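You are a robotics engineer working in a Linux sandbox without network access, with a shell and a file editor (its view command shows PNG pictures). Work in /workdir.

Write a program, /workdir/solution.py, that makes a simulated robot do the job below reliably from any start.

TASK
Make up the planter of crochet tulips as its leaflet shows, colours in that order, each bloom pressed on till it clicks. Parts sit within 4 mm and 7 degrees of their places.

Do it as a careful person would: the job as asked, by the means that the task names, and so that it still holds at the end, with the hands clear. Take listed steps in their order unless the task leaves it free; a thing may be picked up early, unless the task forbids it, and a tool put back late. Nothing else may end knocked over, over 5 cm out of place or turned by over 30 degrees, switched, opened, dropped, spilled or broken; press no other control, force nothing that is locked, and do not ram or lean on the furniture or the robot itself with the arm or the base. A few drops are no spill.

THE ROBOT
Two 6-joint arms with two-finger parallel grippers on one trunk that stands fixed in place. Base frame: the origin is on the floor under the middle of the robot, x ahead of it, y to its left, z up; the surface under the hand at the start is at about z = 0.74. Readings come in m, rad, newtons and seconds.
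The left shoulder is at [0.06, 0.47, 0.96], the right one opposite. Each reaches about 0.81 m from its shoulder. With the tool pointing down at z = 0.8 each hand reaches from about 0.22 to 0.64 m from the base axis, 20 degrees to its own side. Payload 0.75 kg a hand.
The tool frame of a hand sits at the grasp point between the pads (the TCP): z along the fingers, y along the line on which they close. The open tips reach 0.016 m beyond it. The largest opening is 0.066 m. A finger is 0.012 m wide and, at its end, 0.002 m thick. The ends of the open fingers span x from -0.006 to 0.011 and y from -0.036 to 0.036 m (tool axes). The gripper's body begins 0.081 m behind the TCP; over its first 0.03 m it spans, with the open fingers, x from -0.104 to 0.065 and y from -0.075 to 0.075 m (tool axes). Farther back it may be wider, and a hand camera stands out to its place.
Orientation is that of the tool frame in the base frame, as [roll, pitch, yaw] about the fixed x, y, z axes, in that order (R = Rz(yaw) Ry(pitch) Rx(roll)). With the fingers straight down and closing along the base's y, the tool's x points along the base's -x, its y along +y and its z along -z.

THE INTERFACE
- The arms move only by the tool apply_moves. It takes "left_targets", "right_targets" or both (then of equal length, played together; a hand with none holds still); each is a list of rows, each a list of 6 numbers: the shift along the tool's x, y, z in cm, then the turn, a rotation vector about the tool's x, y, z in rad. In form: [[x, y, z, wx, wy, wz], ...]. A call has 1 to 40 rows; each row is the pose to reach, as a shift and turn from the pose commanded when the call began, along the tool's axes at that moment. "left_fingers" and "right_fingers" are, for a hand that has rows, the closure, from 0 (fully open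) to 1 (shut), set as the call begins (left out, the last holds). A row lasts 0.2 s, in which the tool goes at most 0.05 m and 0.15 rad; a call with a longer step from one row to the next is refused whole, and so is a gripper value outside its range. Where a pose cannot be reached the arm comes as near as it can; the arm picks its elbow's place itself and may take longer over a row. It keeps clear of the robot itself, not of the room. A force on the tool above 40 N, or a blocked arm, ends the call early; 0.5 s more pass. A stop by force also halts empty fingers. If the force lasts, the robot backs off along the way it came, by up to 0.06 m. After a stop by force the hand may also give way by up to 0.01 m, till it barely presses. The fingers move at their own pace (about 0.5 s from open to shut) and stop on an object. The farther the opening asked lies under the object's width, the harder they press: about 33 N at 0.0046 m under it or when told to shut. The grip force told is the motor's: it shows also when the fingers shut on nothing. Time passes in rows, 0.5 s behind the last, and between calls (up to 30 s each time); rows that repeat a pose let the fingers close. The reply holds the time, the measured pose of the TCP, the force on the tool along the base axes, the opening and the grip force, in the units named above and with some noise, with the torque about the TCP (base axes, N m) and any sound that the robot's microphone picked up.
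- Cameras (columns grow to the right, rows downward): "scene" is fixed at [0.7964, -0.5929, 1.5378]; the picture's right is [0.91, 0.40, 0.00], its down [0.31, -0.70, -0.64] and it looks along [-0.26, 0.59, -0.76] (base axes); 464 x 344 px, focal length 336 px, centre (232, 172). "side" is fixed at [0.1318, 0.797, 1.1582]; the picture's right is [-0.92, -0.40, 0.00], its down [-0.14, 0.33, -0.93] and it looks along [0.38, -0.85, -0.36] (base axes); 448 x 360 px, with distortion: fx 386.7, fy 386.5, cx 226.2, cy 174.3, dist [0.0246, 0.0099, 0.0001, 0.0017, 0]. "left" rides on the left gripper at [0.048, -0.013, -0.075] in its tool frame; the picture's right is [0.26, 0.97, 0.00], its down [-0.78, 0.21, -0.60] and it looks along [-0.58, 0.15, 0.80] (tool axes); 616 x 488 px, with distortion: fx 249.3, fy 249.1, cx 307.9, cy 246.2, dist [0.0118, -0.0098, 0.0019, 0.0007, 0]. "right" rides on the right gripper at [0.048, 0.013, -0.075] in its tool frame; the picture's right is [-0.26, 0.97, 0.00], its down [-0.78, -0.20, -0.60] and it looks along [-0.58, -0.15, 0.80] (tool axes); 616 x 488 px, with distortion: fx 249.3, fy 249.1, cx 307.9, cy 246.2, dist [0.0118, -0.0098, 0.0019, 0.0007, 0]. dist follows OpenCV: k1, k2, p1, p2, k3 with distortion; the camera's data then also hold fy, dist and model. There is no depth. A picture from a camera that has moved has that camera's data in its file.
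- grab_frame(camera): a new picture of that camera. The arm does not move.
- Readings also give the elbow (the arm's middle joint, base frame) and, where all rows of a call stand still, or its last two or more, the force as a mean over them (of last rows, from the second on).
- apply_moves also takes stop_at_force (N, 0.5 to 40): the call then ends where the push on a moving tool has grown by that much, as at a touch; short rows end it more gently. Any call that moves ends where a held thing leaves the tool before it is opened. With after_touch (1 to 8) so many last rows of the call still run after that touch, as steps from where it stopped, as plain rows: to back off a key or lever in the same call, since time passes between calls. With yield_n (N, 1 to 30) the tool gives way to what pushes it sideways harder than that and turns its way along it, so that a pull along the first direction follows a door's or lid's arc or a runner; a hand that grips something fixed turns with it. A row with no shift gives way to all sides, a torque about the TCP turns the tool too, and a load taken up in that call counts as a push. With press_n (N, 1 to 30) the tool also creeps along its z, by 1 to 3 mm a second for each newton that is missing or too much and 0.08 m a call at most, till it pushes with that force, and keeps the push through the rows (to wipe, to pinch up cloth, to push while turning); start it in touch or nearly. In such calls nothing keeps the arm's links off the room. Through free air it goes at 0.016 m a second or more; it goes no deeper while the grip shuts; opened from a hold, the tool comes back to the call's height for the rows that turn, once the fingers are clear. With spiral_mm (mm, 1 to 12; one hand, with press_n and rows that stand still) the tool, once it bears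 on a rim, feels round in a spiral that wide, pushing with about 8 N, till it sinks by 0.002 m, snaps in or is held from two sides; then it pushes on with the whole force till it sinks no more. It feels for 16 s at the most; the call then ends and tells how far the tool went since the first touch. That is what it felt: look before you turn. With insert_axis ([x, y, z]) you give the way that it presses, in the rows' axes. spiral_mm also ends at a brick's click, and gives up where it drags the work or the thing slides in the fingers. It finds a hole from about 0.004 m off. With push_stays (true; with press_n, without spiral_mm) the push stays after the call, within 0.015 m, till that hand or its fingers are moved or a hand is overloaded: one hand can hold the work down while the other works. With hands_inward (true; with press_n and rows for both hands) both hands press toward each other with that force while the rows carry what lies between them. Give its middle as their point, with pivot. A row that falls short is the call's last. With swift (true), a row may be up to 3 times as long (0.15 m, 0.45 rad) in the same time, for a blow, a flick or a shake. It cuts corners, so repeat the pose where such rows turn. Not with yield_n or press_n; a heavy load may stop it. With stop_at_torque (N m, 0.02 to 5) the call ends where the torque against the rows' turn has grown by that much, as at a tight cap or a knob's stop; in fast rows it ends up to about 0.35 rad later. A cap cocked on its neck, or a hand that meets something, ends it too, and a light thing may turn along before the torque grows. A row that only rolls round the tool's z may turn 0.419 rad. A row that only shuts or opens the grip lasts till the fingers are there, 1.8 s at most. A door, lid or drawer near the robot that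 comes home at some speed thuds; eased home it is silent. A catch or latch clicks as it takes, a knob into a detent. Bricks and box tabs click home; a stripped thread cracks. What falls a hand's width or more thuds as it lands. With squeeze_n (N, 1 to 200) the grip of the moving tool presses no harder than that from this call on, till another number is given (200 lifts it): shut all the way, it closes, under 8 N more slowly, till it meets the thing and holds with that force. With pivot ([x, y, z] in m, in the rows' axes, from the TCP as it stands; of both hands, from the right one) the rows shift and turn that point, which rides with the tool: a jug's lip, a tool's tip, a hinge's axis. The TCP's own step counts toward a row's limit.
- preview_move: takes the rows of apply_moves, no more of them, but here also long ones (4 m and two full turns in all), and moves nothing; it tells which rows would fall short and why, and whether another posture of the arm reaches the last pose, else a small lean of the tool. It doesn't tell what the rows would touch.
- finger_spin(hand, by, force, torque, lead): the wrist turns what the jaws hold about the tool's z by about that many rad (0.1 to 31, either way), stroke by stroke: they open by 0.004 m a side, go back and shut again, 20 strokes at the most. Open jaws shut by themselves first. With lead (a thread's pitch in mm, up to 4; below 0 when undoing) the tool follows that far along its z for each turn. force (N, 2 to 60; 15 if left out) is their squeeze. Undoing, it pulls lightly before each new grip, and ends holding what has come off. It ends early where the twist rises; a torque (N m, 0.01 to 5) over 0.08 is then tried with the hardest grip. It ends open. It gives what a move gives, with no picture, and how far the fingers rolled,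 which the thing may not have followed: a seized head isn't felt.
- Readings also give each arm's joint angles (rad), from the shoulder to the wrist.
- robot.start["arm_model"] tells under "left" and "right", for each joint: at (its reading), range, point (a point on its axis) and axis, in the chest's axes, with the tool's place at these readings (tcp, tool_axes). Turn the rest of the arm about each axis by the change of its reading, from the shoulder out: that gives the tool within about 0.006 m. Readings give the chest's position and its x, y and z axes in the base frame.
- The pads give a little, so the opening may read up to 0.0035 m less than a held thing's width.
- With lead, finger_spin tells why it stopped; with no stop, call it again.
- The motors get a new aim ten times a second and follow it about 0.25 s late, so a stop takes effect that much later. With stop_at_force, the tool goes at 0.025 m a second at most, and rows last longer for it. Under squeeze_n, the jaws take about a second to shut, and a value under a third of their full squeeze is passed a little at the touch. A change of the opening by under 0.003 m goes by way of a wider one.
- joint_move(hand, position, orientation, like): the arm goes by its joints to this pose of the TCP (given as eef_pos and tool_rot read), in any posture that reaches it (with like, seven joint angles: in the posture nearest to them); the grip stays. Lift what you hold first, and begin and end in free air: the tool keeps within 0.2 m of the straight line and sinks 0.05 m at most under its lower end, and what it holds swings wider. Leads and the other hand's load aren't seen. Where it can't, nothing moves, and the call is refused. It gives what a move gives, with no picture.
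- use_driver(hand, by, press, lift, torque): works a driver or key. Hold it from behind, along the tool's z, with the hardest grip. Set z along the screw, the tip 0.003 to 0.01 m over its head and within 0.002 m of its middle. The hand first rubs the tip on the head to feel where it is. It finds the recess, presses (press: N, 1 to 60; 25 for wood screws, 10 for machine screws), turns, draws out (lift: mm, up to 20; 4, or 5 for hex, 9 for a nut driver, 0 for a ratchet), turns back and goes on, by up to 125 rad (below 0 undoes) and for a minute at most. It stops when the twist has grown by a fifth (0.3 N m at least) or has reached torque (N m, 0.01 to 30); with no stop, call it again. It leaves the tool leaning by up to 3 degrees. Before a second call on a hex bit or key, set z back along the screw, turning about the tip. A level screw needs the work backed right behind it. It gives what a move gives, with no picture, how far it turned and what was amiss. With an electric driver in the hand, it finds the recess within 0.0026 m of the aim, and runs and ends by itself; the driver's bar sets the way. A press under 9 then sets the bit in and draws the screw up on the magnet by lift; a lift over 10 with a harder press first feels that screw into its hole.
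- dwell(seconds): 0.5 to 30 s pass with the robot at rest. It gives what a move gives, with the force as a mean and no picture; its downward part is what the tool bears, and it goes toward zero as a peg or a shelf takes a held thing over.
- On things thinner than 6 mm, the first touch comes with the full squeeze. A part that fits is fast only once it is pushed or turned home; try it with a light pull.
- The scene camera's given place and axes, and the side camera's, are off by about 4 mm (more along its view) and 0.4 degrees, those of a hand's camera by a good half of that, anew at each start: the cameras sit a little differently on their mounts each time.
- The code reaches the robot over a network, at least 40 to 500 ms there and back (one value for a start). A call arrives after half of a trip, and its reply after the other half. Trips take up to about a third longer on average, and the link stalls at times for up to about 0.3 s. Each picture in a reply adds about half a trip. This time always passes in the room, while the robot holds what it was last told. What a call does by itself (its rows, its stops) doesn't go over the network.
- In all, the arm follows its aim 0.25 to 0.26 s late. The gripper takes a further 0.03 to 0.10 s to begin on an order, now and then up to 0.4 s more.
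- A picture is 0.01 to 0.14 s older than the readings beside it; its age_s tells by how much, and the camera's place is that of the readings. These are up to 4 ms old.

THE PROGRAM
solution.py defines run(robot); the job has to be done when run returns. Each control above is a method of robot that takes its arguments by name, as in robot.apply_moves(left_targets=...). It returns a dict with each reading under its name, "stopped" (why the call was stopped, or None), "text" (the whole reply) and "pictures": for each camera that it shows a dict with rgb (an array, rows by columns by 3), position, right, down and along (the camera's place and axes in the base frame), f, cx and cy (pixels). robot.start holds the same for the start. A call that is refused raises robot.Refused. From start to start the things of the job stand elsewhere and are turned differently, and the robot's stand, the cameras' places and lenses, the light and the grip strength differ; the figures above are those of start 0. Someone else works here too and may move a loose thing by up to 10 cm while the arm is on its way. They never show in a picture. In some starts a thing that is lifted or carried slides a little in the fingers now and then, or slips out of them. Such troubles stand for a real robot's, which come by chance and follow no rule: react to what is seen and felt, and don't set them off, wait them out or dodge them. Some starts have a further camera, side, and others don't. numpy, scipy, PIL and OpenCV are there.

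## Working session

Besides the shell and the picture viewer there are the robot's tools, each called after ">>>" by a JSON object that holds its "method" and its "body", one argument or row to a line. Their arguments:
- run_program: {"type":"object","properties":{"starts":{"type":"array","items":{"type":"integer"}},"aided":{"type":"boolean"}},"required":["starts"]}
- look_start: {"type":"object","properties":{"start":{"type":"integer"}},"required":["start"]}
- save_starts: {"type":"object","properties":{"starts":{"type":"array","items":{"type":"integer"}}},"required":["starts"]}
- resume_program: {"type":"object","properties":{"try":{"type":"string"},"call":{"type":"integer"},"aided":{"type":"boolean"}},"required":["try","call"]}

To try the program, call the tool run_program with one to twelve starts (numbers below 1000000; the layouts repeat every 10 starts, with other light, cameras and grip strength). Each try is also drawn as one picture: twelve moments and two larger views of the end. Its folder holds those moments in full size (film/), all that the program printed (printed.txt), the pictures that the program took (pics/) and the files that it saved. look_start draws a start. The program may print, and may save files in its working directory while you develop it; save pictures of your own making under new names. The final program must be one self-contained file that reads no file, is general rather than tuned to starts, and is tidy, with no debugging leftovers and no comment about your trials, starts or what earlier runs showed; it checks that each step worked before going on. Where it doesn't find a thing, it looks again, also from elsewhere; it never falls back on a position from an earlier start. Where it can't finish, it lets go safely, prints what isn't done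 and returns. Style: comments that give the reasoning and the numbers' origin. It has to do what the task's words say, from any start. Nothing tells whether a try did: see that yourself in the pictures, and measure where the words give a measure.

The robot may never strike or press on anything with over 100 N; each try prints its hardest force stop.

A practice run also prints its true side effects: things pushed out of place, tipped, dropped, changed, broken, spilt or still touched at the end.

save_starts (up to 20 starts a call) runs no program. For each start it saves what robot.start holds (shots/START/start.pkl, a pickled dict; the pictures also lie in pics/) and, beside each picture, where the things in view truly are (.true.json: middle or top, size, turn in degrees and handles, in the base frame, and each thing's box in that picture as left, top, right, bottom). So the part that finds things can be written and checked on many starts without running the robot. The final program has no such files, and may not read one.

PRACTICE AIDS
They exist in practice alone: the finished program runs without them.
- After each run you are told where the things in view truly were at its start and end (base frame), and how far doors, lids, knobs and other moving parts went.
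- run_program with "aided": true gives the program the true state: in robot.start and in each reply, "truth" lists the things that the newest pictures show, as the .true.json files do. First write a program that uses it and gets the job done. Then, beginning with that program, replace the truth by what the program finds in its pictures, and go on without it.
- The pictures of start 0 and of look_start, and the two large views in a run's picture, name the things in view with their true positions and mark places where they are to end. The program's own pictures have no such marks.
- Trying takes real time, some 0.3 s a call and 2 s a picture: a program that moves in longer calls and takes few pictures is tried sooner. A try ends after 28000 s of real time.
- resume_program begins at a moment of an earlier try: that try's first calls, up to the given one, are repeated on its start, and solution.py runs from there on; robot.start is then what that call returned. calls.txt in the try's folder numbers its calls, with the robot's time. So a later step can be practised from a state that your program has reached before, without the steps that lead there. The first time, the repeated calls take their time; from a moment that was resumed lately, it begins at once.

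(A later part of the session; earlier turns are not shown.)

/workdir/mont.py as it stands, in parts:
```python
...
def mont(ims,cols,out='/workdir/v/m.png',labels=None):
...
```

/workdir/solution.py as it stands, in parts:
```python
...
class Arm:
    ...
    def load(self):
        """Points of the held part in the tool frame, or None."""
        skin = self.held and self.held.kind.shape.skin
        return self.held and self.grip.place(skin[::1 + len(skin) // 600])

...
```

>>> {"method": "run_program", "body": {
  "starts": [179,181,182,183,184,185,186,187,188,190],
  "aided": false
}}

```text
start 179: the program ran to its end; ended at 2319 s after 1097 calls; force stops 0; side effects: none; picture: runs/063_start179/film.png
truly, at the start (base frame, m): clay planter middle [0.565, 0.077, 0.763], turned -91.0 degrees; soil pad middle [0.454, 0.103, 0.766], turned -93.0 degrees; tulip stem middle [0.485, 0.309, 0.814], turned -88.0 degrees; leaf pair middle [0.489, 0.397, 0.776], turned -10.0 degrees; tulip stem middle [0.524, 0.309, 0.814], turned -88.0 degrees; leaf pair middle [0.587, 0.378, 0.776], turned 84.0 degrees; tulip stem middle [0.57, 0.31, 0.814], turned -88.0 degrees; leaf pair middle [0.736, 0.338, 0.776], turned 22.0 degrees; tulip stem middle [0.608, 0.313, 0.814], turned -88.0 degrees; leaf pair middle [0.404, 0.498, 0.776], turned 170.0 degrees; tulip stem middle [0.652, 0.312, 0.814], turned -88.0 degrees; leaf pair middle [0.671, 0.44, 0.776], turned -90.0 degrees; crochet toadstool middle [0.673, 0.166, 0.769], turned -114.0 degrees; tulip bloom middle [0.63, -0.302, 0.76], turned -135.0 degrees; tulip bloom middle [0.391, -0.168, 0.76], turned 75.0 degrees; tulip bloom middle [0.647, -0.024, 0.76], turned 13.0 degrees
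truly, at the end (base frame, m): clay planter middle [0.327, 0.062, 0.763], turned -91.0 degrees; soil pad middle [0.326, 0.062, 0.774], turned -91.0 degrees; tulip stem middle [0.332, -0.013, 0.843], turned 121.0 degrees; leaf pair middle [0.334, 0.088, 0.836], turned 88.0 degrees; tulip stem middle [0.317, 0.038, 0.831], turned 104.0 degrees; leaf pair middle [0.32, 0.137, 0.836], turned 88.0 degrees; tulip stem middle [0.335, 0.087, 0.831], turned 91.0 degrees; leaf pair middle [0.317, 0.037, 0.836], turned 88.0 degrees; tulip stem middle [0.32, 0.137, 0.843], turned 74.0 degrees; leaf pair middle [0.337, 0.187, 0.836], turned 85.0 degrees; tulip stem middle [0.337, 0.187, 0.821], turned -110.0 degrees; leaf pair middle [0.333, -0.013, 0.836], turned -91.0 degrees; crochet toadstool middle [0.315, -0.063, 0.809], turned -96.0 degrees; tulip bloom middle [0.337, 0.187, 0.897], turned -32.0 degrees; tulip bloom middle [0.32, 0.137, 0.919], turned 70.0 degrees; tulip bloom middle [0.335, 0.087, 0.907], turned 23.0 degrees
The leaflet shows, from the left: red, yellow, purple, white, pink
The planter is made up.

start 181: the program ran to its end; ended at 1873 s after 871 calls; force stops 0; side effects: none; picture: runs/063_start181/film.png
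truly, at the start (base frame, m): clay planter middle [0.601, 0.064, 0.763], turned 85.0 degrees; soil pad middle [0.485, 0.097, 0.766], turned -96.0 degrees; tulip stem middle [0.51, 0.31, 0.814], turned -90.0 degrees; leaf pair middle [0.288, 0.41, 0.776], turned -72.0 degrees; tulip stem middle [0.549, 0.309, 0.814], turned -90.0 degrees; leaf pair middle [0.451, 0.423, 0.776], turned -60.0 degrees; tulip stem middle [0.595, 0.307, 0.814], turned -90.0 degrees; leaf pair middle [0.39, 0.31, 0.776], turned 175.0 degrees; tulip stem middle [0.633, 0.308, 0.814], turned -90.0 degrees; leaf pair middle [0.744, 0.375, 0.776], turned -23.0 degrees; tulip stem middle [0.677, 0.305, 0.814], turned -90.0 degrees; leaf pair middle [0.615, 0.446, 0.776], turned -19.0 degrees; crochet toadstool middle [0.385, 0.078, 0.769], turned 136.0 degrees; tulip bloom middle [0.642, -0.243, 0.76], turned -20.0 degrees; tulip bloom middle [0.406, -0.049, 0.76], turned 102.0 degrees; tulip bloom middle [0.444, -0.116, 0.76], turned -36.0 degrees
truly, at the end (base frame, m): clay planter middle [0.526, 0.065, 0.763], turned 101.0 degrees; soil pad middle [0.527, 0.067, 0.774], turned 101.0 degrees; tulip stem middle [0.549, -0.005, 0.843], turned 165.0 degrees; leaf pair middle [0.549, -0.005, 0.836], turned -77.0 degrees; tulip stem middle [0.524, 0.041, 0.831], turned 161.0 degrees; leaf pair middle [0.53, 0.093, 0.836], turned 102.0 degrees; tulip stem middle [0.53, 0.093, 0.831], turned 165.0 degrees; leaf pair middle [0.511, 0.191, 0.836], turned 102.0 degrees; tulip stem middle [0.504, 0.139, 0.843], turned 147.0 degrees; leaf pair middle [0.524, 0.041, 0.836], turned 101.0 degrees; tulip stem middle [0.51, 0.192, 0.821], turned -160.0 degrees; leaf pair middle [0.504, 0.14, 0.836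], turned -79.0 degrees; crochet toadstool middle [0.544, -0.057, 0.809], turned 112.0 degrees; tulip bloom middle [0.51, 0.192, 0.897], turned 32.0 degrees; tulip bloom middle [0.504, 0.139, 0.919], turned 27.0 degrees; tulip bloom middle [0.53, 0.093, 0.907], turned 22.0 degrees
The leaflet shows, from the left: red, yellow, purple, white, pink
The planter is made up.

start 182: the program ran to its end; ended at 2309 s after 977 calls; force stops 0; side effects: none; picture: runs/063_start182/film.png
truly, at the start (base frame, m): clay planter middle [0.444, 0.168, 0.763], turned 176.0 degrees; soil pad middle [0.441, -0.073, 0.766], turned 21.0 degrees; tulip stem middle [0.45, 0.268, 0.814], turned -87.0 degrees; leaf pair middle [0.233, 0.22, 0.776], turned -113.0 degrees; tulip stem middle [0.489, 0.269, 0.814], turned -87.0 degrees; leaf pair middle [0.614, 0.403, 0.776], turned -87.0 degrees; tulip stem middle [0.535, 0.269, 0.814], turned -87.0 degrees; leaf pair middle [0.663, 0.153, 0.776], turned -31.0 degrees; tulip stem middle [0.573, 0.273, 0.814], turned -87.0 degrees; leaf pair middle [0.483, 0.363, 0.776], turned 136.0 degrees; tulip stem middle [0.617, 0.272, 0.814], turned -87.0 degrees; leaf pair middle [0.764, 0.476, 0.776], turned 132.0 degrees; crochet toadstool middle [0.712, 0.357, 0.769], turned 106.0 degrees; tulip bloom middle [0.592, 0.06, 0.76], turned 83.0 degrees; tulip bloom middle [0.677, -0.156, 0.76], turned -151.0 degrees; tulip bloom middle [0.576, -0.259, 0.76], turned 87.0 degrees
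truly, at the end (base frame, m): clay planter middle [0.404, 0.083, 0.763], turned -169.0 degrees; soil pad middle [0.406, 0.083, 0.774], turned 11.0 degrees; tulip stem middle [0.53, 0.099, 0.821], turned 162.0 degrees; leaf pair middle [0.334, 0.061, 0.836], turned 10.0 degrees; tulip stem middle [0.478, 0.105, 0.843], turned -92.0 degrees; leaf pair middle [0.432, 0.08, 0.836], turned -170.0 degrees; tulip stem middle [0.432, 0.08, 0.831], turned -92.0 degrees; leaf pair middle [0.38, 0.086, 0.836], turned 8.0 degrees; tulip stem middle [0.379, 0.087, 0.831], turned -99.0 degrees; leaf pair middle [0.53, 0.098, 0.836], turned 11.0 degrees; tulip stem middle [0.333, 0.061, 0.843], turned -103.0 degrees; leaf pair middle [0.478, 0.105, 0.836], turned 11.0 degrees; crochet toadstool middle [0.282, 0.068, 0.809], turned -158.0 degrees; tulip bloom middle [0.53, 0.099, 0.897], turned 19.0 degrees; tulip bloom middle [0.478, 0.105, 0.919], turned -77.0 degrees; tulip bloom middle [0.432, 0.08, 0.907], turned 158.0 degrees
The leaflet shows, from the left: red, yellow, purple, white, pink
The planter is made up.

start 183: the program ran to its end; ended at 2433 s after 1249 calls; force stops 0; side effects: none; picture: runs/063_start183/film.png
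truly, at the start (base frame, m): clay planter middle [0.614, 0.125, 0.763], turned -92.0 degrees; soil pad middle [0.444, 0.073, 0.766], turned 88.0 degrees; tulip stem middle [0.442, 0.348, 0.814], turned -96.0 degrees; leaf pair middle [0.43, 0.582, 0.776], turned -70.0 degrees; tulip stem middle [0.481, 0.343, 0.814], turned -96.0 degrees; leaf pair middle [0.449, 0.494, 0.776], turned -157.0 degrees; tulip stem middle [0.527, 0.337, 0.814], turned -96.0 degrees; leaf pair middle [0.782, 0.479, 0.776], turned 158.0 degrees; tulip stem middle [0.565, 0.334, 0.814], turned -96.0 degrees; leaf pair middle [0.713, 0.41, 0.776], turned 2.0 degrees; tulip stem middle [0.608, 0.327, 0.814], turned -96.0 degrees; leaf pair middle [0.555, 0.427, 0.776], turned -130.0 degrees; crochet toadstool middle [0.517, 0.222, 0.769], turned -120.0 degrees; tulip bloom middle [0.282, 0.041, 0.76], turned 172.0 degrees; tulip bloom middle [0.726, -0.18, 0.76], turned 17.0 degrees; tulip bloom middle [0.49, -0.265, 0.76], turned 145.0 degrees
truly, at the end (base frame, m): clay planter middle [0.433, 0.047, 0.763], turned -106.0 degrees; soil pad middle [0.433, 0.046, 0.774], turned 75.0 degrees; tulip stem middle [0.421, -0.029, 0.843], turned 125.0 degrees; leaf pair middle [0.421, -0.03, 0.836], turned -105.0 degrees; tulip stem middle [0.419, 0.024, 0.831], turned 120.0 degrees; leaf pair middle [0.448, 0.068, 0.836], turned 74.0 degrees; tulip stem middle [0.447, 0.068, 0.831], turned 126.0 degrees; leaf pair middle [0.419, 0.024, 0.836], turned 77.0 degrees; tulip stem middle [0.473, 0.164, 0.821], turned 150.0 degrees; leaf pair middle [0.444, 0.119, 0.836], turned -105.0 degrees; tulip stem middle [0.444, 0.121, 0.843], turned -121.0 degrees; leaf pair middle [0.472, 0.165,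 0.836], turned 74.0 degrees; crochet toadstool middle [0.393, -0.073, 0.809], turned -143.0 degrees; tulip bloom middle [0.473, 0.165, 0.897], turned -177.0 degrees; tulip bloom middle [0.444, 0.121, 0.919], turned 45.0 degrees; tulip bloom middle [0.447, 0.068, 0.907], turned 127.0 degrees
The leaflet shows, from the left: red, yellow, purple, white, pink
The planter is made up.

start 184: the program ran to its end; ended at 2001 s after 985 calls; force stops 0; side effects: none; picture: runs/063_start184/film.png
truly, at the start (base frame, m): clay planter middle [0.573, 0.125, 0.763], turned -84.0 degrees; soil pad middle [0.354, 0.069, 0.766], turned -96.0 degrees; tulip stem middle [0.52, 0.367, 0.814], turned -85.0 degrees; leaf pair middle [0.355, 0.431, 0.776], turned 179.0 degrees; tulip stem middle [0.559, 0.369, 0.814], turned -85.0 degrees; leaf pair middle [0.625, 0.471, 0.776], turned 77.0 degrees; tulip stem middle [0.605, 0.372, 0.814], turned -85.0 degrees; leaf pair middle [0.438, 0.556, 0.776], turned -121.0 degrees; tulip stem middle [0.643, 0.376, 0.814], turned -85.0 degrees; leaf pair middle [0.685, 0.568, 0.776], turned -90.0 degrees; tulip stem middle [0.687, 0.377, 0.814], turned -85.0 degrees; leaf pair middle [0.675, 0.281, 0.776], turned 137.0 degrees; crochet toadstool middle [0.423, 0.267, 0.769], turned 83.0 degrees; tulip bloom middle [0.678, 0.066, 0.76], turned -35.0 degrees; tulip bloom middle [0.478, 0.071, 0.76], turned 116.0 degrees; tulip bloom middle [0.449, -0.131, 0.76], turned -20.0 degrees
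truly, at the end (base frame, m): clay planter middle [0.346, 0.124, 0.763], turned -83.0 degrees; soil pad middle [0.347, 0.125, 0.774], turned 97.0 degrees; tulip stem middle [0.364, 0.051, 0.843], turned 100.0 degrees; leaf pair middle [0.339, 0.25, 0.836], turned 95.0 degrees; tulip stem middle [0.342, 0.099, 0.831], turned 82.0 degrees; leaf pair middle [0.364, 0.051, 0.836], turned 99.0 degrees; tulip stem middle [0.352, 0.151, 0.831], turned 93.0 degrees; leaf pair middle [0.352, 0.151, 0.836], turned -86.0 degrees; tulip stem middle [0.33, 0.198, 0.843], turned 70.0 degrees; leaf pair middle [0.33, 0.197, 0.836], turned -83.0 degrees; tulip stem middle [0.339, 0.25, 0.821], turned -99.0 degrees; leaf pair middle [0.342, 0.099, 0.836], turned 95.0 degrees; crochet toadstool middle [0.355, 0.0, 0.809], turned 103.0 degrees; tulip bloom middle [0.339, 0.25, 0.897], turned -148.0 degrees; tulip bloom middle [0.33, 0.198, 0.919], turned -178.0 degrees; tulip bloom middle [0.352, 0.151, 0.907], turned 56.0 degrees
The leaflet shows, from the left: red, yellow, purple, white, pink
The planter is made up.

start 185: the program ran to its end; ended at 1832 s after 886 calls; force stops 0; side effects: none; picture: runs/063_start185/film.png
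truly, at the start (base frame, m): clay planter middle [0.59, -0.024, 0.763], turned 88.0 degrees; soil pad middle [0.339, -0.002, 0.766], turned 9.0 degrees; tulip stem middle [0.478, 0.177, 0.814], turned -90.0 degrees; leaf pair middle [0.345, 0.363, 0.776], turned -59.0 degrees; tulip stem middle [0.517, 0.176, 0.814], turned -90.0 degrees; leaf pair middle [0.304, 0.205, 0.776], turned -84.0 degrees; tulip stem middle [0.563, 0.174, 0.814], turned -90.0 degrees; leaf pair middle [0.734, 0.217, 0.776], turned 3.0 degrees; tulip stem middle [0.601, 0.176, 0.814], turned -90.0 degrees; leaf pair middle [0.547, 0.349, 0.776], turned 93.0 degrees; tulip stem middle [0.645, 0.173, 0.814], turned -90.0 degrees; leaf pair middle [0.676, 0.344, 0.776], turned 12.0 degrees; crochet toadstool middle [0.438, 0.11, 0.769], turned 42.0 degrees; tulip bloom middle [0.301, -0.261, 0.76], turned 16.0 degrees; tulip bloom middle [0.329, -0.117, 0.76], turned 115.0 degrees; tulip bloom middle [0.441, -0.404, 0.76], turned 166.0 degrees
truly, at the end (base frame, m): clay planter middle [0.524, -0.03, 0.763], turned 72.0 degrees; soil pad middle [0.524, -0.031, 0.774], turned 72.0 degrees; tulip stem middle [0.509, -0.105, 0.843], turned -123.0 degrees; leaf pair middle [0.541, -0.009, 0.836], turned 72.0 degrees; tulip stem middle [0.509, -0.052, 0.831], turned -140.0 degrees; leaf pair middle [0.509, -0.105, 0.836], turned -108.0 degrees; tulip stem middle [0.54, -0.009, 0.831], turned -169.0 degrees; leaf pair middle [0.51, -0.052, 0.836], turned 73.0 degrees; tulip stem middle [0.571, 0.085, 0.821], turned -157.0 degrees; leaf pair middle [0.572, 0.086, 0.836], turned 72.0 degrees; tulip stem middle [0.54, 0.043, 0.843], turned -63.0 degrees; leaf pair middle [0.541, 0.043, 0.836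], turned -108.0 degrees; crochet toadstool middle [0.478, -0.147, 0.809], turned 100.0 degrees; tulip bloom middle [0.571, 0.085, 0.897], turned -79.0 degrees; tulip bloom middle [0.54, 0.043, 0.919], turned 124.0 degrees; tulip bloom middle [0.54, -0.009, 0.907], turned 105.0 degrees
The leaflet shows, from the left: red, yellow, purple, white, pink
The planter is made up.

start 186: the program ran to its end; ended at 2689 s after 1177 calls; force stops 0; side effects: none; picture: runs/063_start186/film.png
truly, at the start (base frame, m): clay planter middle [0.615, -0.139, 0.763], turned -83.0 degrees; soil pad middle [0.486, -0.126, 0.766], turned -97.0 degrees; tulip stem middle [0.489, 0.164, 0.814], turned -87.0 degrees; leaf pair middle [0.47, 0.248, 0.776], turned 45.0 degrees; tulip stem middle [0.528, 0.164, 0.814], turned -87.0 degrees; leaf pair middle [0.354, 0.034, 0.776], turned 88.0 degrees; tulip stem middle [0.574, 0.165, 0.814], turned -87.0 degrees; leaf pair middle [0.337, 0.167, 0.776], turned -29.0 degrees; tulip stem middle [0.612, 0.168, 0.814], turned -87.0 degrees; leaf pair middle [0.511, 0.362, 0.776], turned 134.0 degrees; tulip stem middle [0.655, 0.168, 0.814], turned -87.0 degrees; leaf pair middle [0.728, 0.273, 0.776], turned 161.0 degrees; crochet toadstool middle [0.582, 0.278, 0.769], turned -56.0 degrees; tulip bloom middle [0.344, -0.325, 0.76], turned -48.0 degrees; tulip bloom middle [0.278, -0.172, 0.76], turned -99.0 degrees; tulip bloom middle [0.306, -0.059, 0.76], turned 17.0 degrees
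truly, at the end (base frame, m): clay planter middle [0.466, -0.047, 0.763], turned -113.0 degrees; soil pad middle [0.467, -0.046, 0.774], turned -113.0 degrees; tulip stem middle [0.445, -0.118, 0.843], turned -158.0 degrees; leaf pair middle [0.446, -0.119, 0.836], turned 67.0 degrees; tulip stem middle [0.45, -0.066, 0.831], turned -127.0 degrees; leaf pair middle [0.523, 0.066, 0.836], turned 68.0 degrees; tulip stem middle [0.484, -0.026, 0.831], turned -156.0 degrees; leaf pair middle [0.485, -0.026, 0.836], turned -112.0 degrees; tulip stem middle [0.523, 0.066, 0.821], turned -98.0 degrees; leaf pair middle [0.489, 0.026, 0.836], turned 68.0 degrees; tulip stem middle [0.488, 0.026, 0.843], turned -98.0 degrees; leaf pair middle [0.45, -0.066, 0.836], turned -112.0 degrees; crochet toadstool middle [0.411, -0.158, 0.809], turned -13.0 degrees; tulip bloom middle [0.523, 0.066, 0.897], turned -118.0 degrees; tulip bloom middle [0.488, 0.026, 0.919], turned -170.0 degrees; tulip bloom middle [0.484, -0.026, 0.907], turned 145.0 degrees
The leaflet shows, from the left: red, yellow, purple, white, pink
Trouble: something keeps the hand from the planter.
The planter is made up.

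start 187: the program ran to its end; ended at 1808 s after 920 calls; force stops 0; side effects: none; picture: runs/063_start187/film.png
truly, at the start (base frame, m): clay planter middle [0.566, -0.049, 0.763], turned -90.0 degrees; soil pad middle [0.37, -0.101, 0.766], turned 90.0 degrees; tulip stem middle [0.484, 0.203, 0.814], turned -95.0 degrees; leaf pair middle [0.315, 0.316, 0.776], turned 87.0 degrees; tulip stem middle [0.523, 0.198, 0.814], turned -95.0 degrees; leaf pair middle [0.417, 0.376, 0.776], turned -30.0 degrees; tulip stem middle [0.569, 0.193, 0.814], turned -95.0 degrees; leaf pair middle [0.758, 0.277, 0.776], turned 51.0 degrees; tulip stem middle [0.607, 0.192, 0.814], turned -95.0 degrees; leaf pair middle [0.209, 0.154, 0.776], turned -130.0 degrees; tulip stem middle [0.65, 0.185, 0.814], turned -95.0 degrees; leaf pair middle [0.641, 0.388, 0.776], turned -10.0 degrees; crochet toadstool middle [0.557, 0.272, 0.769], turned 133.0 degrees; tulip bloom middle [0.488, -0.346, 0.76], turned -44.0 degrees; tulip bloom middle [0.443, -0.244, 0.76], turned -79.0 degrees; tulip bloom middle [0.639, -0.07, 0.76], turned 5.0 degrees
truly, at the end (base frame, m): clay planter middle [0.391, -0.007, 0.763], turned -121.0 degrees; soil pad middle [0.392, -0.006, 0.774], turned 60.0 degrees; tulip stem middle [0.361, -0.075, 0.843], turned -164.0 degrees; leaf pair middle [0.422, 0.063, 0.836], turned -121.0 degrees; tulip stem middle [0.372, -0.024, 0.831], turned 135.0 degrees; leaf pair middle [0.461, 0.098, 0.836], turned 60.0 degrees; tulip stem middle [0.411, 0.012, 0.831], turned 148.0 degrees; leaf pair middle [0.411, 0.011, 0.836], turned 60.0 degrees; tulip stem middle [0.461, 0.098, 0.821], turned 146.0 degrees; leaf pair middle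 [0.372, -0.023, 0.836], turned 59.0 degrees; tulip stem middle [0.422, 0.063, 0.843], turned -107.0 degrees; leaf pair middle [0.361, -0.076, 0.836], turned 64.0 degrees; crochet toadstool middle [0.322, -0.111, 0.809], turned 92.0 degrees; tulip bloom middle [0.461, 0.098, 0.897], turned -91.0 degrees; tulip bloom middle [0.422, 0.063, 0.919], turned -176.0 degrees; tulip bloom middle [0.411, 0.012, 0.907], turned 83.0 degrees
The leaflet shows, from the left: red, yellow, purple, white, pink
The planter is made up.

start 188: the program ran to its end; ended at 1787 s after 855 calls; force stops 0; side effects: none; picture: runs/063_start188/film.png
truly, at the start (base frame, m): clay planter middle [0.552, -0.06, 0.763], turned 96.0 degrees; soil pad middle [0.445, 0.05, 0.766], turned -90.0 degrees; tulip stem middle [0.471, 0.261, 0.814], turned -94.0 degrees; leaf pair middle [0.522, 0.429, 0.776], turned 74.0 degrees; tulip stem middle [0.51, 0.258, 0.814], turned -94.0 degrees; leaf pair middle [0.532, 0.152, 0.776], turned 177.0 degrees; tulip stem middle [0.556, 0.253, 0.814], turned -94.0 degrees; leaf pair middle [0.292, 0.219, 0.776], turned 61.0 degrees; tulip stem middle [0.594, 0.252, 0.814], turned -94.0 degrees; leaf pair middle [0.623, 0.383, 0.776], turned -104.0 degrees; tulip stem middle [0.637, 0.246, 0.814], turned -94.0 degrees; leaf pair middle [0.382, 0.434, 0.776], turned 154.0 degrees; crochet toadstool middle [0.676, 0.141, 0.769], turned -6.0 degrees; tulip bloom middle [0.674, -0.175, 0.76], turned 35.0 degrees; tulip bloom middle [0.384, -0.167, 0.76], turned -82.0 degrees; tulip bloom middle [0.674, 0.052, 0.76], turned -55.0 degrees
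truly, at the end (base frame, m): clay planter middle [0.366, 0.031, 0.763], turned 65.0 degrees; soil pad middle [0.366, 0.03, 0.774], turned -115.0 degrees; tulip stem middle [0.342, -0.042, 0.843], turned 114.0 degrees; leaf pair middle [0.342, -0.042, 0.836], turned 66.0 degrees; tulip stem middle [0.348, 0.011, 0.831], turned 114.0 degrees; leaf pair middle [0.384, 0.049, 0.836], turned -115.0 degrees; tulip stem middle [0.383, 0.049, 0.831], turned 109.0 degrees; leaf pair middle [0.348, 0.01, 0.836], turned -115.0 degrees; tulip stem middle [0.426, 0.139, 0.821], turned 140.0 degrees; leaf pair middle [0.391, 0.101, 0.836], turned -115.0 degrees; tulip stem middle [0.39, 0.101, 0.843], turned -33.0 degrees; leaf pair middle [0.425, 0.139, 0.836], turned 65.0 degrees; crochet toadstool middle [0.306, -0.08, 0.809], turned 31.0 degrees; tulip bloom middle [0.426, 0.139, 0.897], turned 92.0 degrees; tulip bloom middle [0.39, 0.101, 0.919], turned -135.0 degrees; tulip bloom middle [0.383, 0.049, 0.907], turned 10.0 degrees
The leaflet shows, from the left: red, yellow, purple, white, pink
The planter is made up.

start 190: the program ran to its end; ended at 1915 s after 876 calls; force stops 0; side effects: none; picture: runs/063_start190/film.png
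truly, at the start (base frame, m): clay planter middle [0.561, -0.029, 0.763], turned -94.0 degrees; soil pad middle [0.449, -0.032, 0.766], turned -95.0 degrees; tulip stem middle [0.484, 0.173, 0.814], turned -87.0 degrees; leaf pair middle [0.385, 0.372, 0.776], turned 102.0 degrees; tulip stem middle [0.524, 0.174, 0.814], turned -87.0 degrees; leaf pair middle [0.629, 0.311, 0.776], turned 122.0 degrees; tulip stem middle [0.57, 0.175, 0.814], turned -87.0 degrees; leaf pair middle [0.752, 0.285, 0.776], turned -144.0 degrees; tulip stem middle [0.608, 0.178, 0.814], turned -87.0 degrees; leaf pair middle [0.435, 0.265, 0.776], turned -83.0 degrees; tulip stem middle [0.651, 0.177, 0.814], turned -87.0 degrees; leaf pair middle [0.543, 0.359, 0.776], turned -13.0 degrees; crochet toadstool middle [0.364, 0.159, 0.769], turned 75.0 degrees; tulip bloom middle [0.646, -0.225, 0.76], turned 17.0 degrees; tulip bloom middle [0.481, -0.249, 0.76], turned 111.0 degrees; tulip bloom middle [0.545, -0.308, 0.76], turned 111.0 degrees
truly, at the end (base frame, m): clay planter middle [0.448, -0.031, 0.763], turned -110.0 degrees; soil pad middle [0.448, -0.032, 0.774], turned -109.0 degrees; tulip stem middle [0.431, -0.106, 0.843], turned 176.0 degrees; leaf pair middle [0.431, -0.106, 0.836], turned -109.0 degrees; tulip stem middle [0.432, -0.053, 0.831], turned -124.0 degrees; leaf pair middle [0.465, -0.011, 0.836], turned 71.0 degrees; tulip stem middle [0.464, -0.011, 0.831], turned 176.0 degrees; leaf pair middle [0.433, -0.053, 0.836], turned -109.0 degrees; tulip stem middle [0.497, 0.083, 0.821], turned 166.0 degrees; leaf pair middle [0.466, 0.041, 0.836], turned 71.0 degrees; tulip stem middle [0.466, 0.041, 0.843], turned -91.0 degrees; leaf pair middle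 [0.497, 0.083, 0.836], turned 71.0 degrees; crochet toadstool middle [0.399, -0.147, 0.809], turned 149.0 degrees; tulip bloom middle [0.497, 0.083, 0.897], turned 82.0 degrees; tulip bloom middle [0.466, 0.041, 0.919], turned -178.0 degrees; tulip bloom middle [0.464, -0.011, 0.907], turned -132.0 degrees
The leaflet shows, from the left: red, yellow, purple, white, pink
The planter is made up.
```

```bash
cd /workdir; cp solution.py sol_063.py; cp -r src src_063; ls runs/063_start179 runs/063_start179/film | head -40; cat mont.py; for d in runs/063_start*; do echo $d; cat $d/printed.txt | cut -c1-150; done
```

```text
runs/063_start179:
calls.txt
film
film.png
pics
printed.txt
solution.py

runs/063_start179/film:
00_0s.png
01_60s.png
02_118s.png
03_204s.png
04_333s.png
05_529s.png
06_824s.png
07_1079s.png
08_1343s.png
09_1569s.png
10_1944s.png
11_2319s.png
import sys,cv2,numpy as np,glob
def mont(ims,cols,out='/workdir/v/m.png',labels=None):
    h=max(i.shape[0] for i in ims); w=max(i.shape[1] for i in ims)
    rows=(len(ims)+cols-1)//cols
    M=np.zeros((rows*h,cols*w,3),np.uint8)
    for k,i in enumerate(ims):
        y,x=k//cols*h,k%cols*w
        M[y:y+i.shape[0],x:x+i.shape[1]]=i
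        if labels: cv2.putText(M,str(labels[k]),(x+3,y+14),0,0.5,(0,0,0),3); cv2.putText(M,str(labels[k]),(x+3,y+14),0,0.5,(0,255,255),1)
    cv2.imwrite(out,M)
if __name__=='__main__':
    cols=int(sys.argv[1]); sc=float(sys.argv[2]); fs=sys.argv[3:]
    ims=[cv2.imread(f) for f in fs]
    ims=[cv2.rotate(i,cv2.ROTATE_180) if ('left' in f or 'right' in f) else i for i,f in zip(ims,fs)]
    mont([cv2.resize(i,None,fx=sc,fy=sc,interpolation=cv2.INTER_AREA if sc<1 else cv2.INTER_CUBIC) for i in ims],cols,labels=[f.split('/')[-1][:-4] for f in fs])
runs/063_start179
The leaflet shows, from the left: red, yellow, purple, white, pink
The planter is made up.
runs/063_start181
The leaflet shows, from the left: red, yellow, purple, white, pink
The planter is made up.
runs/063_start182
The leaflet shows, from the left: red, yellow, purple, white, pink
The planter is made up.
runs/063_start183
The leaflet shows, from the left: red, yellow, purple, white, pink
The planter is made up.
runs/063_start184
The leaflet shows, from the left: red, yellow, purple, white, pink
The planter is made up.
runs/063_start185
The leaflet shows, from the left: red, yellow, purple, white, pink
The planter is made up.
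runs/063_start186
The leaflet shows, from the left: red, yellow, purple, white, pink
Trouble: something keeps the hand from the planter.
The planter is made up.
runs/063_start187
The leaflet shows, from the left: red, yellow, purple, white, pink
The planter is made up.
runs/063_start188
The leaflet shows, from the left: red, yellow, purple, white, pink
The planter is made up.
runs/063_start190
The leaflet shows, from the left: red, yellow, purple, white, pink
The planter is made up.
```

View /workdir/runs/063_start186/film.png

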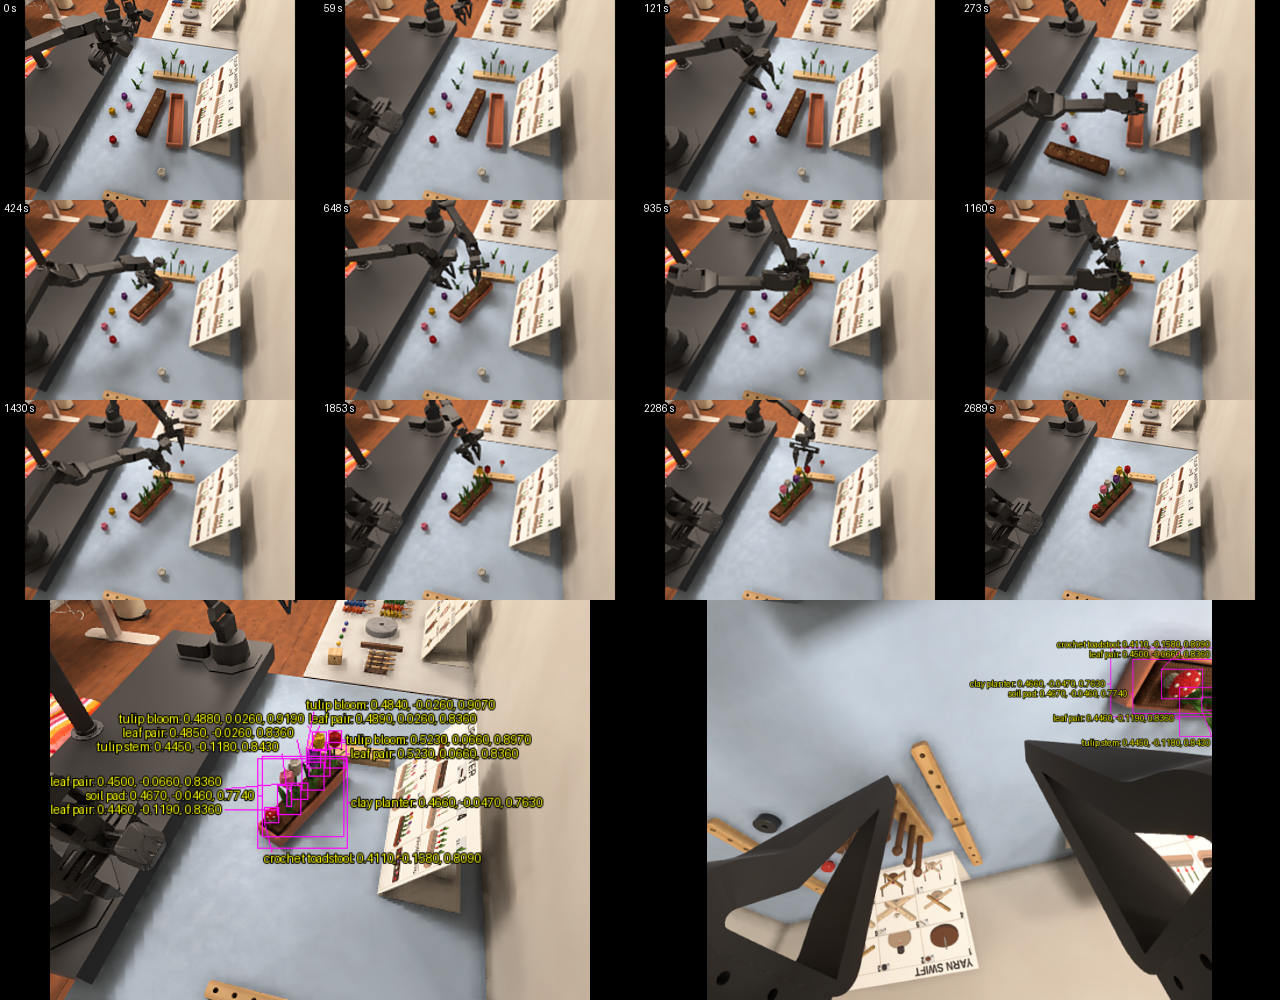

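```bash
cd /workdir; export OMP_NUM_THREADS=1; for s in 179 181 182 183 184 185 186 187 188 190; do echo $s snaps $(grep -c -i "snap" runs/063_start$s/calls.txt) thuds $(grep -c -i "thud" runs/063_start$s/calls.txt) left $(grep -c -i "left the\|slipp" runs/063_start$s/calls.txt) $(cmp solution.py runs/063_start$s/solution.py && echo same); done; tail -5 runs/063_start186/calls.txt | cut -c1-200; ls runs/063_start186/pics | tail -8
cat > /tmp/ends.py <<'E'
import glob,json,cv2,numpy as np,sys
sys.path.insert(0,'/workdir')
from mont import mont
P={179:(.326,.062),181:(.527,.067),182:(.406,.083),183:(.433,.046),184:(.347,.125),185:(.524,-.031),186:(.467,-.046),187:(.392,-.006),188:(.366,.03),190:(.448,-.032)}
ims=[]
for s,(x,y) in P.items():
    f=sorted(glob.glob(f'/workdir/runs/063_start{s}/film/*.png'))[-1]
    im=cv2.imread(f)
    j=json.load(open(sorted(glob.glob(f'/workdir/runs/063_start{s}/pics/*scene.json'))[0])) if glob.glob(f'/workdir/runs/063_start{s}/pics/*scene.json') else None
    if j:
        d=np.array([x,y,.84])-j['position']; z=d@j['along']; k=im.shape[1]/(2*j['cx'])
        u,v=k*(j['cx']+j['f']*(d@j['right'])/z),k*(j['cy']+j['f']*(d@j['down'])/z); r=int(k*j['f']*.2/z)
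    else: u,v,r=im.shape[1]/2,im.shape[0]/2,150
    c=cv2.getRectSubPix(im,(2*r,2*r),(float(u),float(v)))
    ims.append(cv2.resize(c,(380,380),interpolation=cv2.INTER_CUBIC))
mont(ims,4,labels=list(P))
E
python3 /tmp/ends.py
```

```text
179 snaps 0 thuds 0 left 0 same
181 snaps 0 thuds 0 left 0 same
182 snaps 0 thuds 0 left 0 same
183 snaps 0 thuds 0 left 0 same
184 snaps 0 thuds 0 left 0 same
185 snaps 0 thuds 0 left 0 same
186 snaps 0 thuds 0 left 0 same
187 snaps 0 thuds 0 left 0 same
188 snaps 0 thuds 0 left 0 same
190 snaps 0 thuds 0 left 0 same
1173 2668.1 s apply_moves
1174 2668.6 s grab_frame
1175 2675.8 s apply_moves
1176 2676.3 s grab_frame
1177 2688.9 s apply_moves
986_right.json
986_right.png
993_right.json
993_right.png
996_left.json
996_left.png
997_right.json
997_right.png
```

View /workdir/v/m.png

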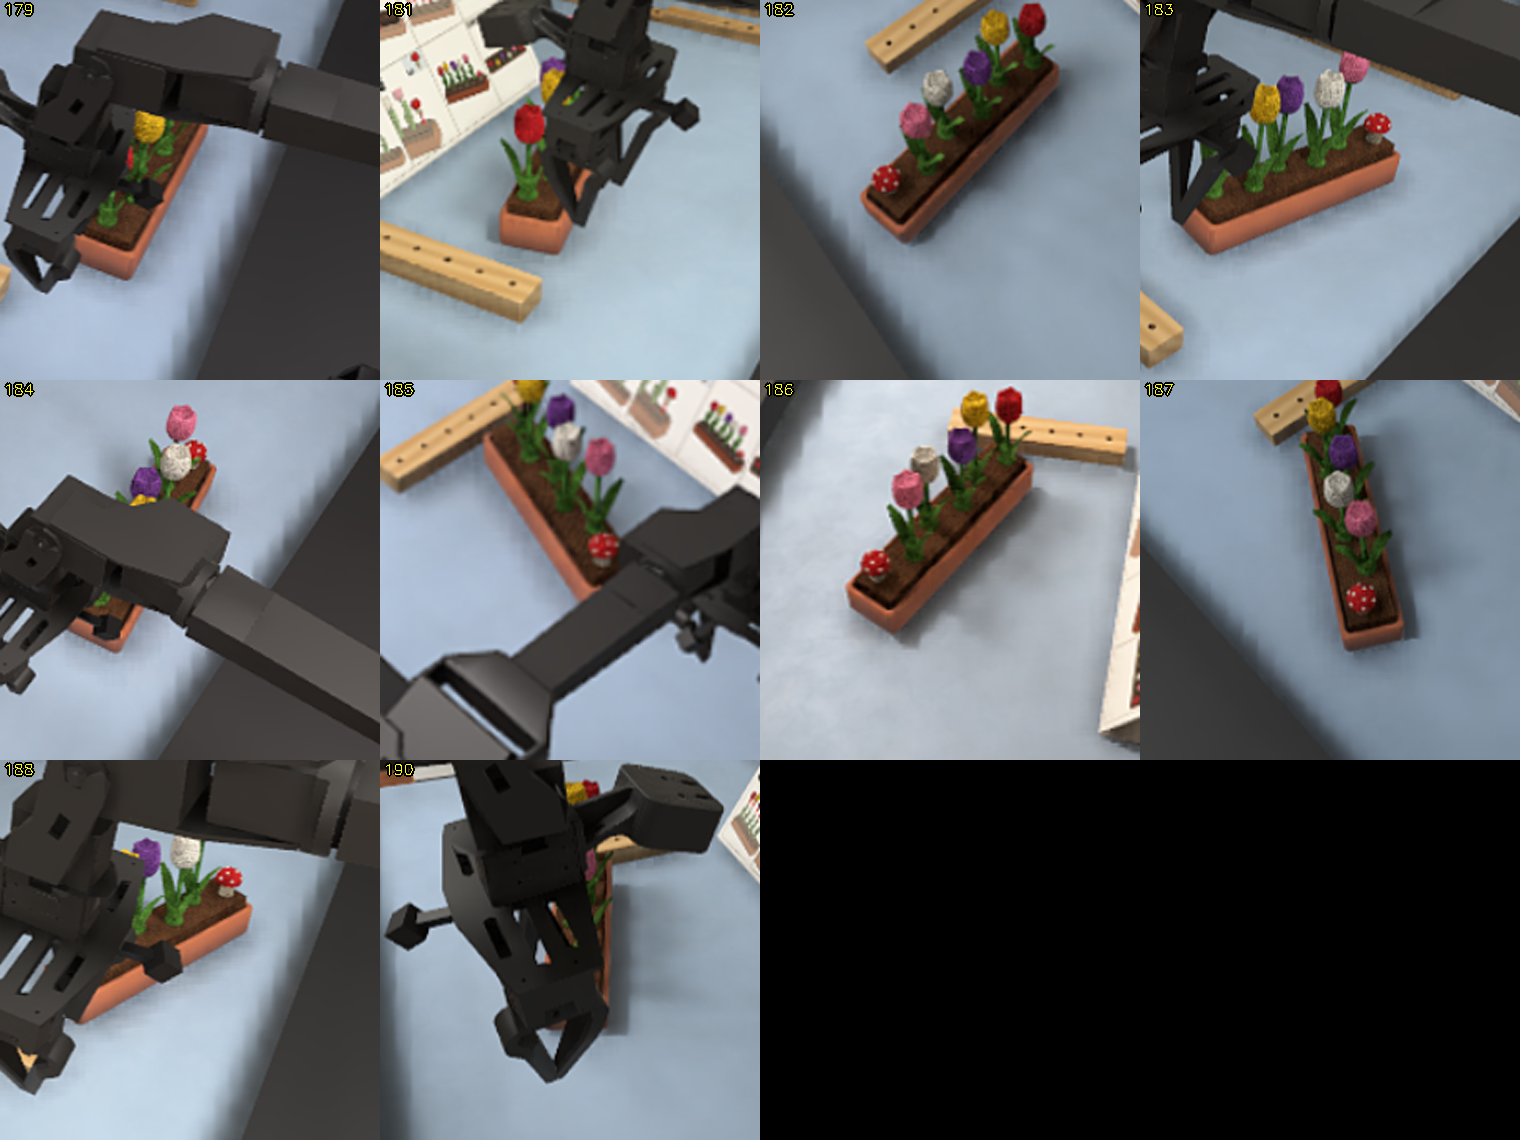

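```bash
cd /workdir; cat dev/pat.py; sed -n 1,60p solution.py; grep -n "clicked" solution.py | cut -c1-170
```

```text
import sys,glob,os,json
run=sys.argv[1]; a,b=int(sys.argv[2]),int(sys.argv[3])
L=[l.split() for l in open(f'/workdir/runs/{run}/calls.txt')]
fs=sorted(glob.glob(f'/workdir/runs/{run}/pics/*.json'),key=lambda f:int(os.path.basename(f).split('_')[0]))
G=[i for i,l in enumerate(L) if l[3]=='grab_frame']; fs=fs[len(fs)-len(G):]; pic=dict(zip(G,fs))
o=[]
for i in range(a,min(b,len(L))):
    o.append('<%s>'%os.path.basename(pic[i])[:-5].replace('_right','R').replace('_left','L') if i in pic else '%.1f'%(float(L[i][1])-float(L[i-1][1])))
print(' '.join(o))
"""Make up the planter of crochet tulips as its leaflet shows.

1. Both hand cameras tour the table. The pictures calibrate the arms, whose readings are
   some degrees off, and show where the parts stand and which order the leaflet asks for.
2. Since an arm seldom reaches both a part and its hole, the empty planter is first slid
   to where the job is easiest, and parts that are in its way are set aside.
3. Pad, stems, leaves, blooms and toadstool go in, in the leaflet's order. While one hand
   holds a part over its place, the other one's camera measures both from the side.
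4. Each part is measured again after it is let go and after each later step, and is put
   right if need be. One that has been moved or dropped is searched for and picked up.
"""
import contextlib
import itertools
from dataclasses import dataclass, field, replace
from functools import cached_property, lru_cache

import cv2
import numpy as np
from scipy import ndimage, sparse
from scipy.optimize import least_squares, linear_sum_assignment
from scipy.spatial import ConvexHull, cKDTree
from scipy.spatial.transform import Rotation

# ----------------------------------------------------------------------------
# Geometry helpers. Lengths are in m and angles in rad, in the base frame.
# ----------------------------------------------------------------------------

MM = 1e-3
DEG = np.pi / 180
UP = np.array([0.0, 0.0, 1.0])
TABLE_Z = 0.74


def unit(v):
    v = np.asarray(v, float)
    return v / np.maximum(np.linalg.norm(v, axis=-1, keepdims=True), 1e-12)


def length(v):
    return np.linalg.norm(v, axis=-1)


def wrap(angle, period=2 * np.pi):
    return (angle + period / 2) % period - period / 2


def turn(rotvec):
    return Rotation.from_rotvec(rotvec).as_matrix()


def rotvec_of(R):
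    return Rotation.from_matrix(R).as_rotvec()


def about(axis, angle):
    """Rotations about the x, y or z axis (0, 1, 2), for any array of angles."""
    c, s = np.cos(angle), np.sin(angle)
    i, j = (axis + 1) % 3, (axis + 2) % 3
    R = np.zeros(np.shape(angle) + (3, 3))
    R[..., axis, axis] = 1
995:            self.pressing.clicked = True
1346:    clicked: bool = False
2297:        if arm.held and not (slot.clicked or well_in):
2334:            if not slot.clicked:
2336:                          lambda: slot.clicked, slot.pose.R[:, 2])
2337:            if slot.clicked:
2375:        if np.isinf(doubt) and not slot.clicked:
2406:            slot.done = slot.clicked and length(slot.lean) < LEAN_LIMIT
2420:            if not slot.clicked:  # lifted a little, it turns without dragging the pad along
2814:        if slot.clicked and length(lean + slot.lean) / 2 > LEAN_LIMIT:  # between its neighbours it is harder to mend
2817:            if slot.clicked:  # where a tulip sinks to tells on which side of its foot it was let go
```

```bash
cd /workdir; export OMP_NUM_THREADS=1; grep -n -A28 "def retreat" solution.py | cut -c1-170; grep -n -A12 "def park" solution.py | cut -c1-170; grep -n "parked\|PARK" solution.py | cut -c1-170; cat runs/063_start190/pics/$(ls runs/063_start190/pics | grep json | sort -n | tail -1) | cut -c1-600
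cat > /tmp/ends2.py <<'E'
import glob,json,cv2,numpy as np,sys,os
sys.path.insert(0,'/workdir')
from mont import mont
P={179:(.326,.062),181:(.527,.067),182:(.406,.083),183:(.433,.046),184:(.347,.125),185:(.524,-.031),186:(.467,-.046),187:(.392,-.006),188:(.366,.03),190:(.448,-.032)}
ims=[];lab=[]
for s,(x,y) in P.items():
    fs=sorted(glob.glob(f'/workdir/runs/063_start{s}/pics/*.json'),key=lambda f:int(os.path.basename(f).split('_')[0]))[-6:]
    best=[]
    for f in fs:
        j=json.load(open(f)); d=np.array([x,y,.85])-j['position']; z=d@j['along']
        u,v=(j['cx']+j['f']*(d@j['right'])/z),(j['cy']+j['f']*(d@j['down'])/z)
        best.append((abs(u-j['cx'])+abs(v-j['cy']+60)-300*z,f,u,v,z,j))
    _,f,u,v,z,j=min(best,key=lambda t:t[0])
    im=cv2.imread(f[:-4]+'png')
    if j['down'][2]>0: im=cv2.rotate(im,cv2.ROTATE_180)
    ims.append(cv2.resize(im,None,fx=.8,fy=.8,interpolation=cv2.INTER_AREA)); lab.append(f'{s} {os.path.basename(f)[:-5]}')
mont(ims,4,labels=lab)
E
python3 /tmp/ends2.py
```

```text
1953:    def retreat(self, arm):
1954-        """Park an arm from wherever it got stuck."""
1955-        for away in ((0, 0), (10 * MM, 30 * MM), (40 * MM, 0), (40 * MM, 30 * MM)):
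1956-            try:
1957-                if any(away):
1958-                    arm.straight(backed_off(arm.tool, away), stride=0.006, learn=False)
1959-                return self.park(arm)
1960-            except Trouble as trouble:
1961-                print(f"While backing off: {trouble}.")
1962-
1963-    def look(self, arm):
1964-        """Take a picture, and note the loose parts that are no longer where they were."""
1965-        view = arm.look()
1966-        self.clutter.carve(view)
1967-        for part in self.placed():
1968-            if not part.fitted and length(part.pose.p - view.pose.p) < 0.45 and view.emptiness(part.skin) > 0.55:
1969-                print(f"The {part.kind.name} has left its place.")
1970-                part.lost = True
1971-        return view
1972-
1973-    def tour(self, shift=(0, 0, 0)):
1974-        """Pictures of the whole table from above all things, with the cameras shifted so from their usual places."""
1975-        views = []
1976-        for arm in [arm for arm in self.arms if not arm.held]:
1977-            mirror = np.array([1, np.sign(arm.chain.shoulder[1]), 1])
1978-            self.park(arm.other)
1979-            for row in SURVEY:
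1980-                pose = arm.looking((row[:3] + shift) * mirror, np.r_[row[3:], TABLE_Z + 0.02] * mirror, 14 * DEG)
1981-                q = arm.chain.solve(pose)
1948:    def park(self, arm):
1949-        self.go(arm, arm.parked)
1950-        if not arm.aim_known:
1951-            arm.regain_aim()
1952-
1953-    def retreat(self, arm):
1954-        """Park an arm from wherever it got stuck."""
1955-        for away in ((0, 0), (10 * MM, 30 * MM), (40 * MM, 0), (40 * MM, 30 * MM)):
1956-            try:
1957-                if any(away):
1958-                    arm.straight(backed_off(arm.tool, away), stride=0.006, learn=False)
1959-                return self.park(arm)
1960-            except Trouble as trouble:
757:        self.parked = self.chain.solve(Pose(self.chain.shoulder + [0.24, 0, 0.09], leaning(0, 0.1)))
1668:        mixes = random.dirichlet([1] * 3, 30) @ np.vstack([vias[-1], self.arm.parked]) + random.normal(0, 0.15, (30, 6))
1669:        nodes = np.vstack(vias + [self.arm.parked, mixes])
1949:        self.go(arm, arm.parked)
1992:            arm.follow(np.linspace(arm.q, arm.parked, 20), learn=False)
2495:        """Each arm's space, with the other arm parked."""
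2496:        return [self.space(arm, without, [arm.other.parked], extra) for arm in self.arms]
{"position": [0.3845, -0.2666, 0.9691], "right": [-0.8615, 0.4833, 0.1557], "down": [0.3052, 0.2477, 0.9195], "along": [0.4058, 0.8397, -0.3608], "f": 249.3, "cx": 307.9, "cy": 246.2, "fy": 249.1, "dist": [0.0118, -0.0098, 0.0019, 0.0007, 0], "model": "radial", "age_s": 0.04}
```

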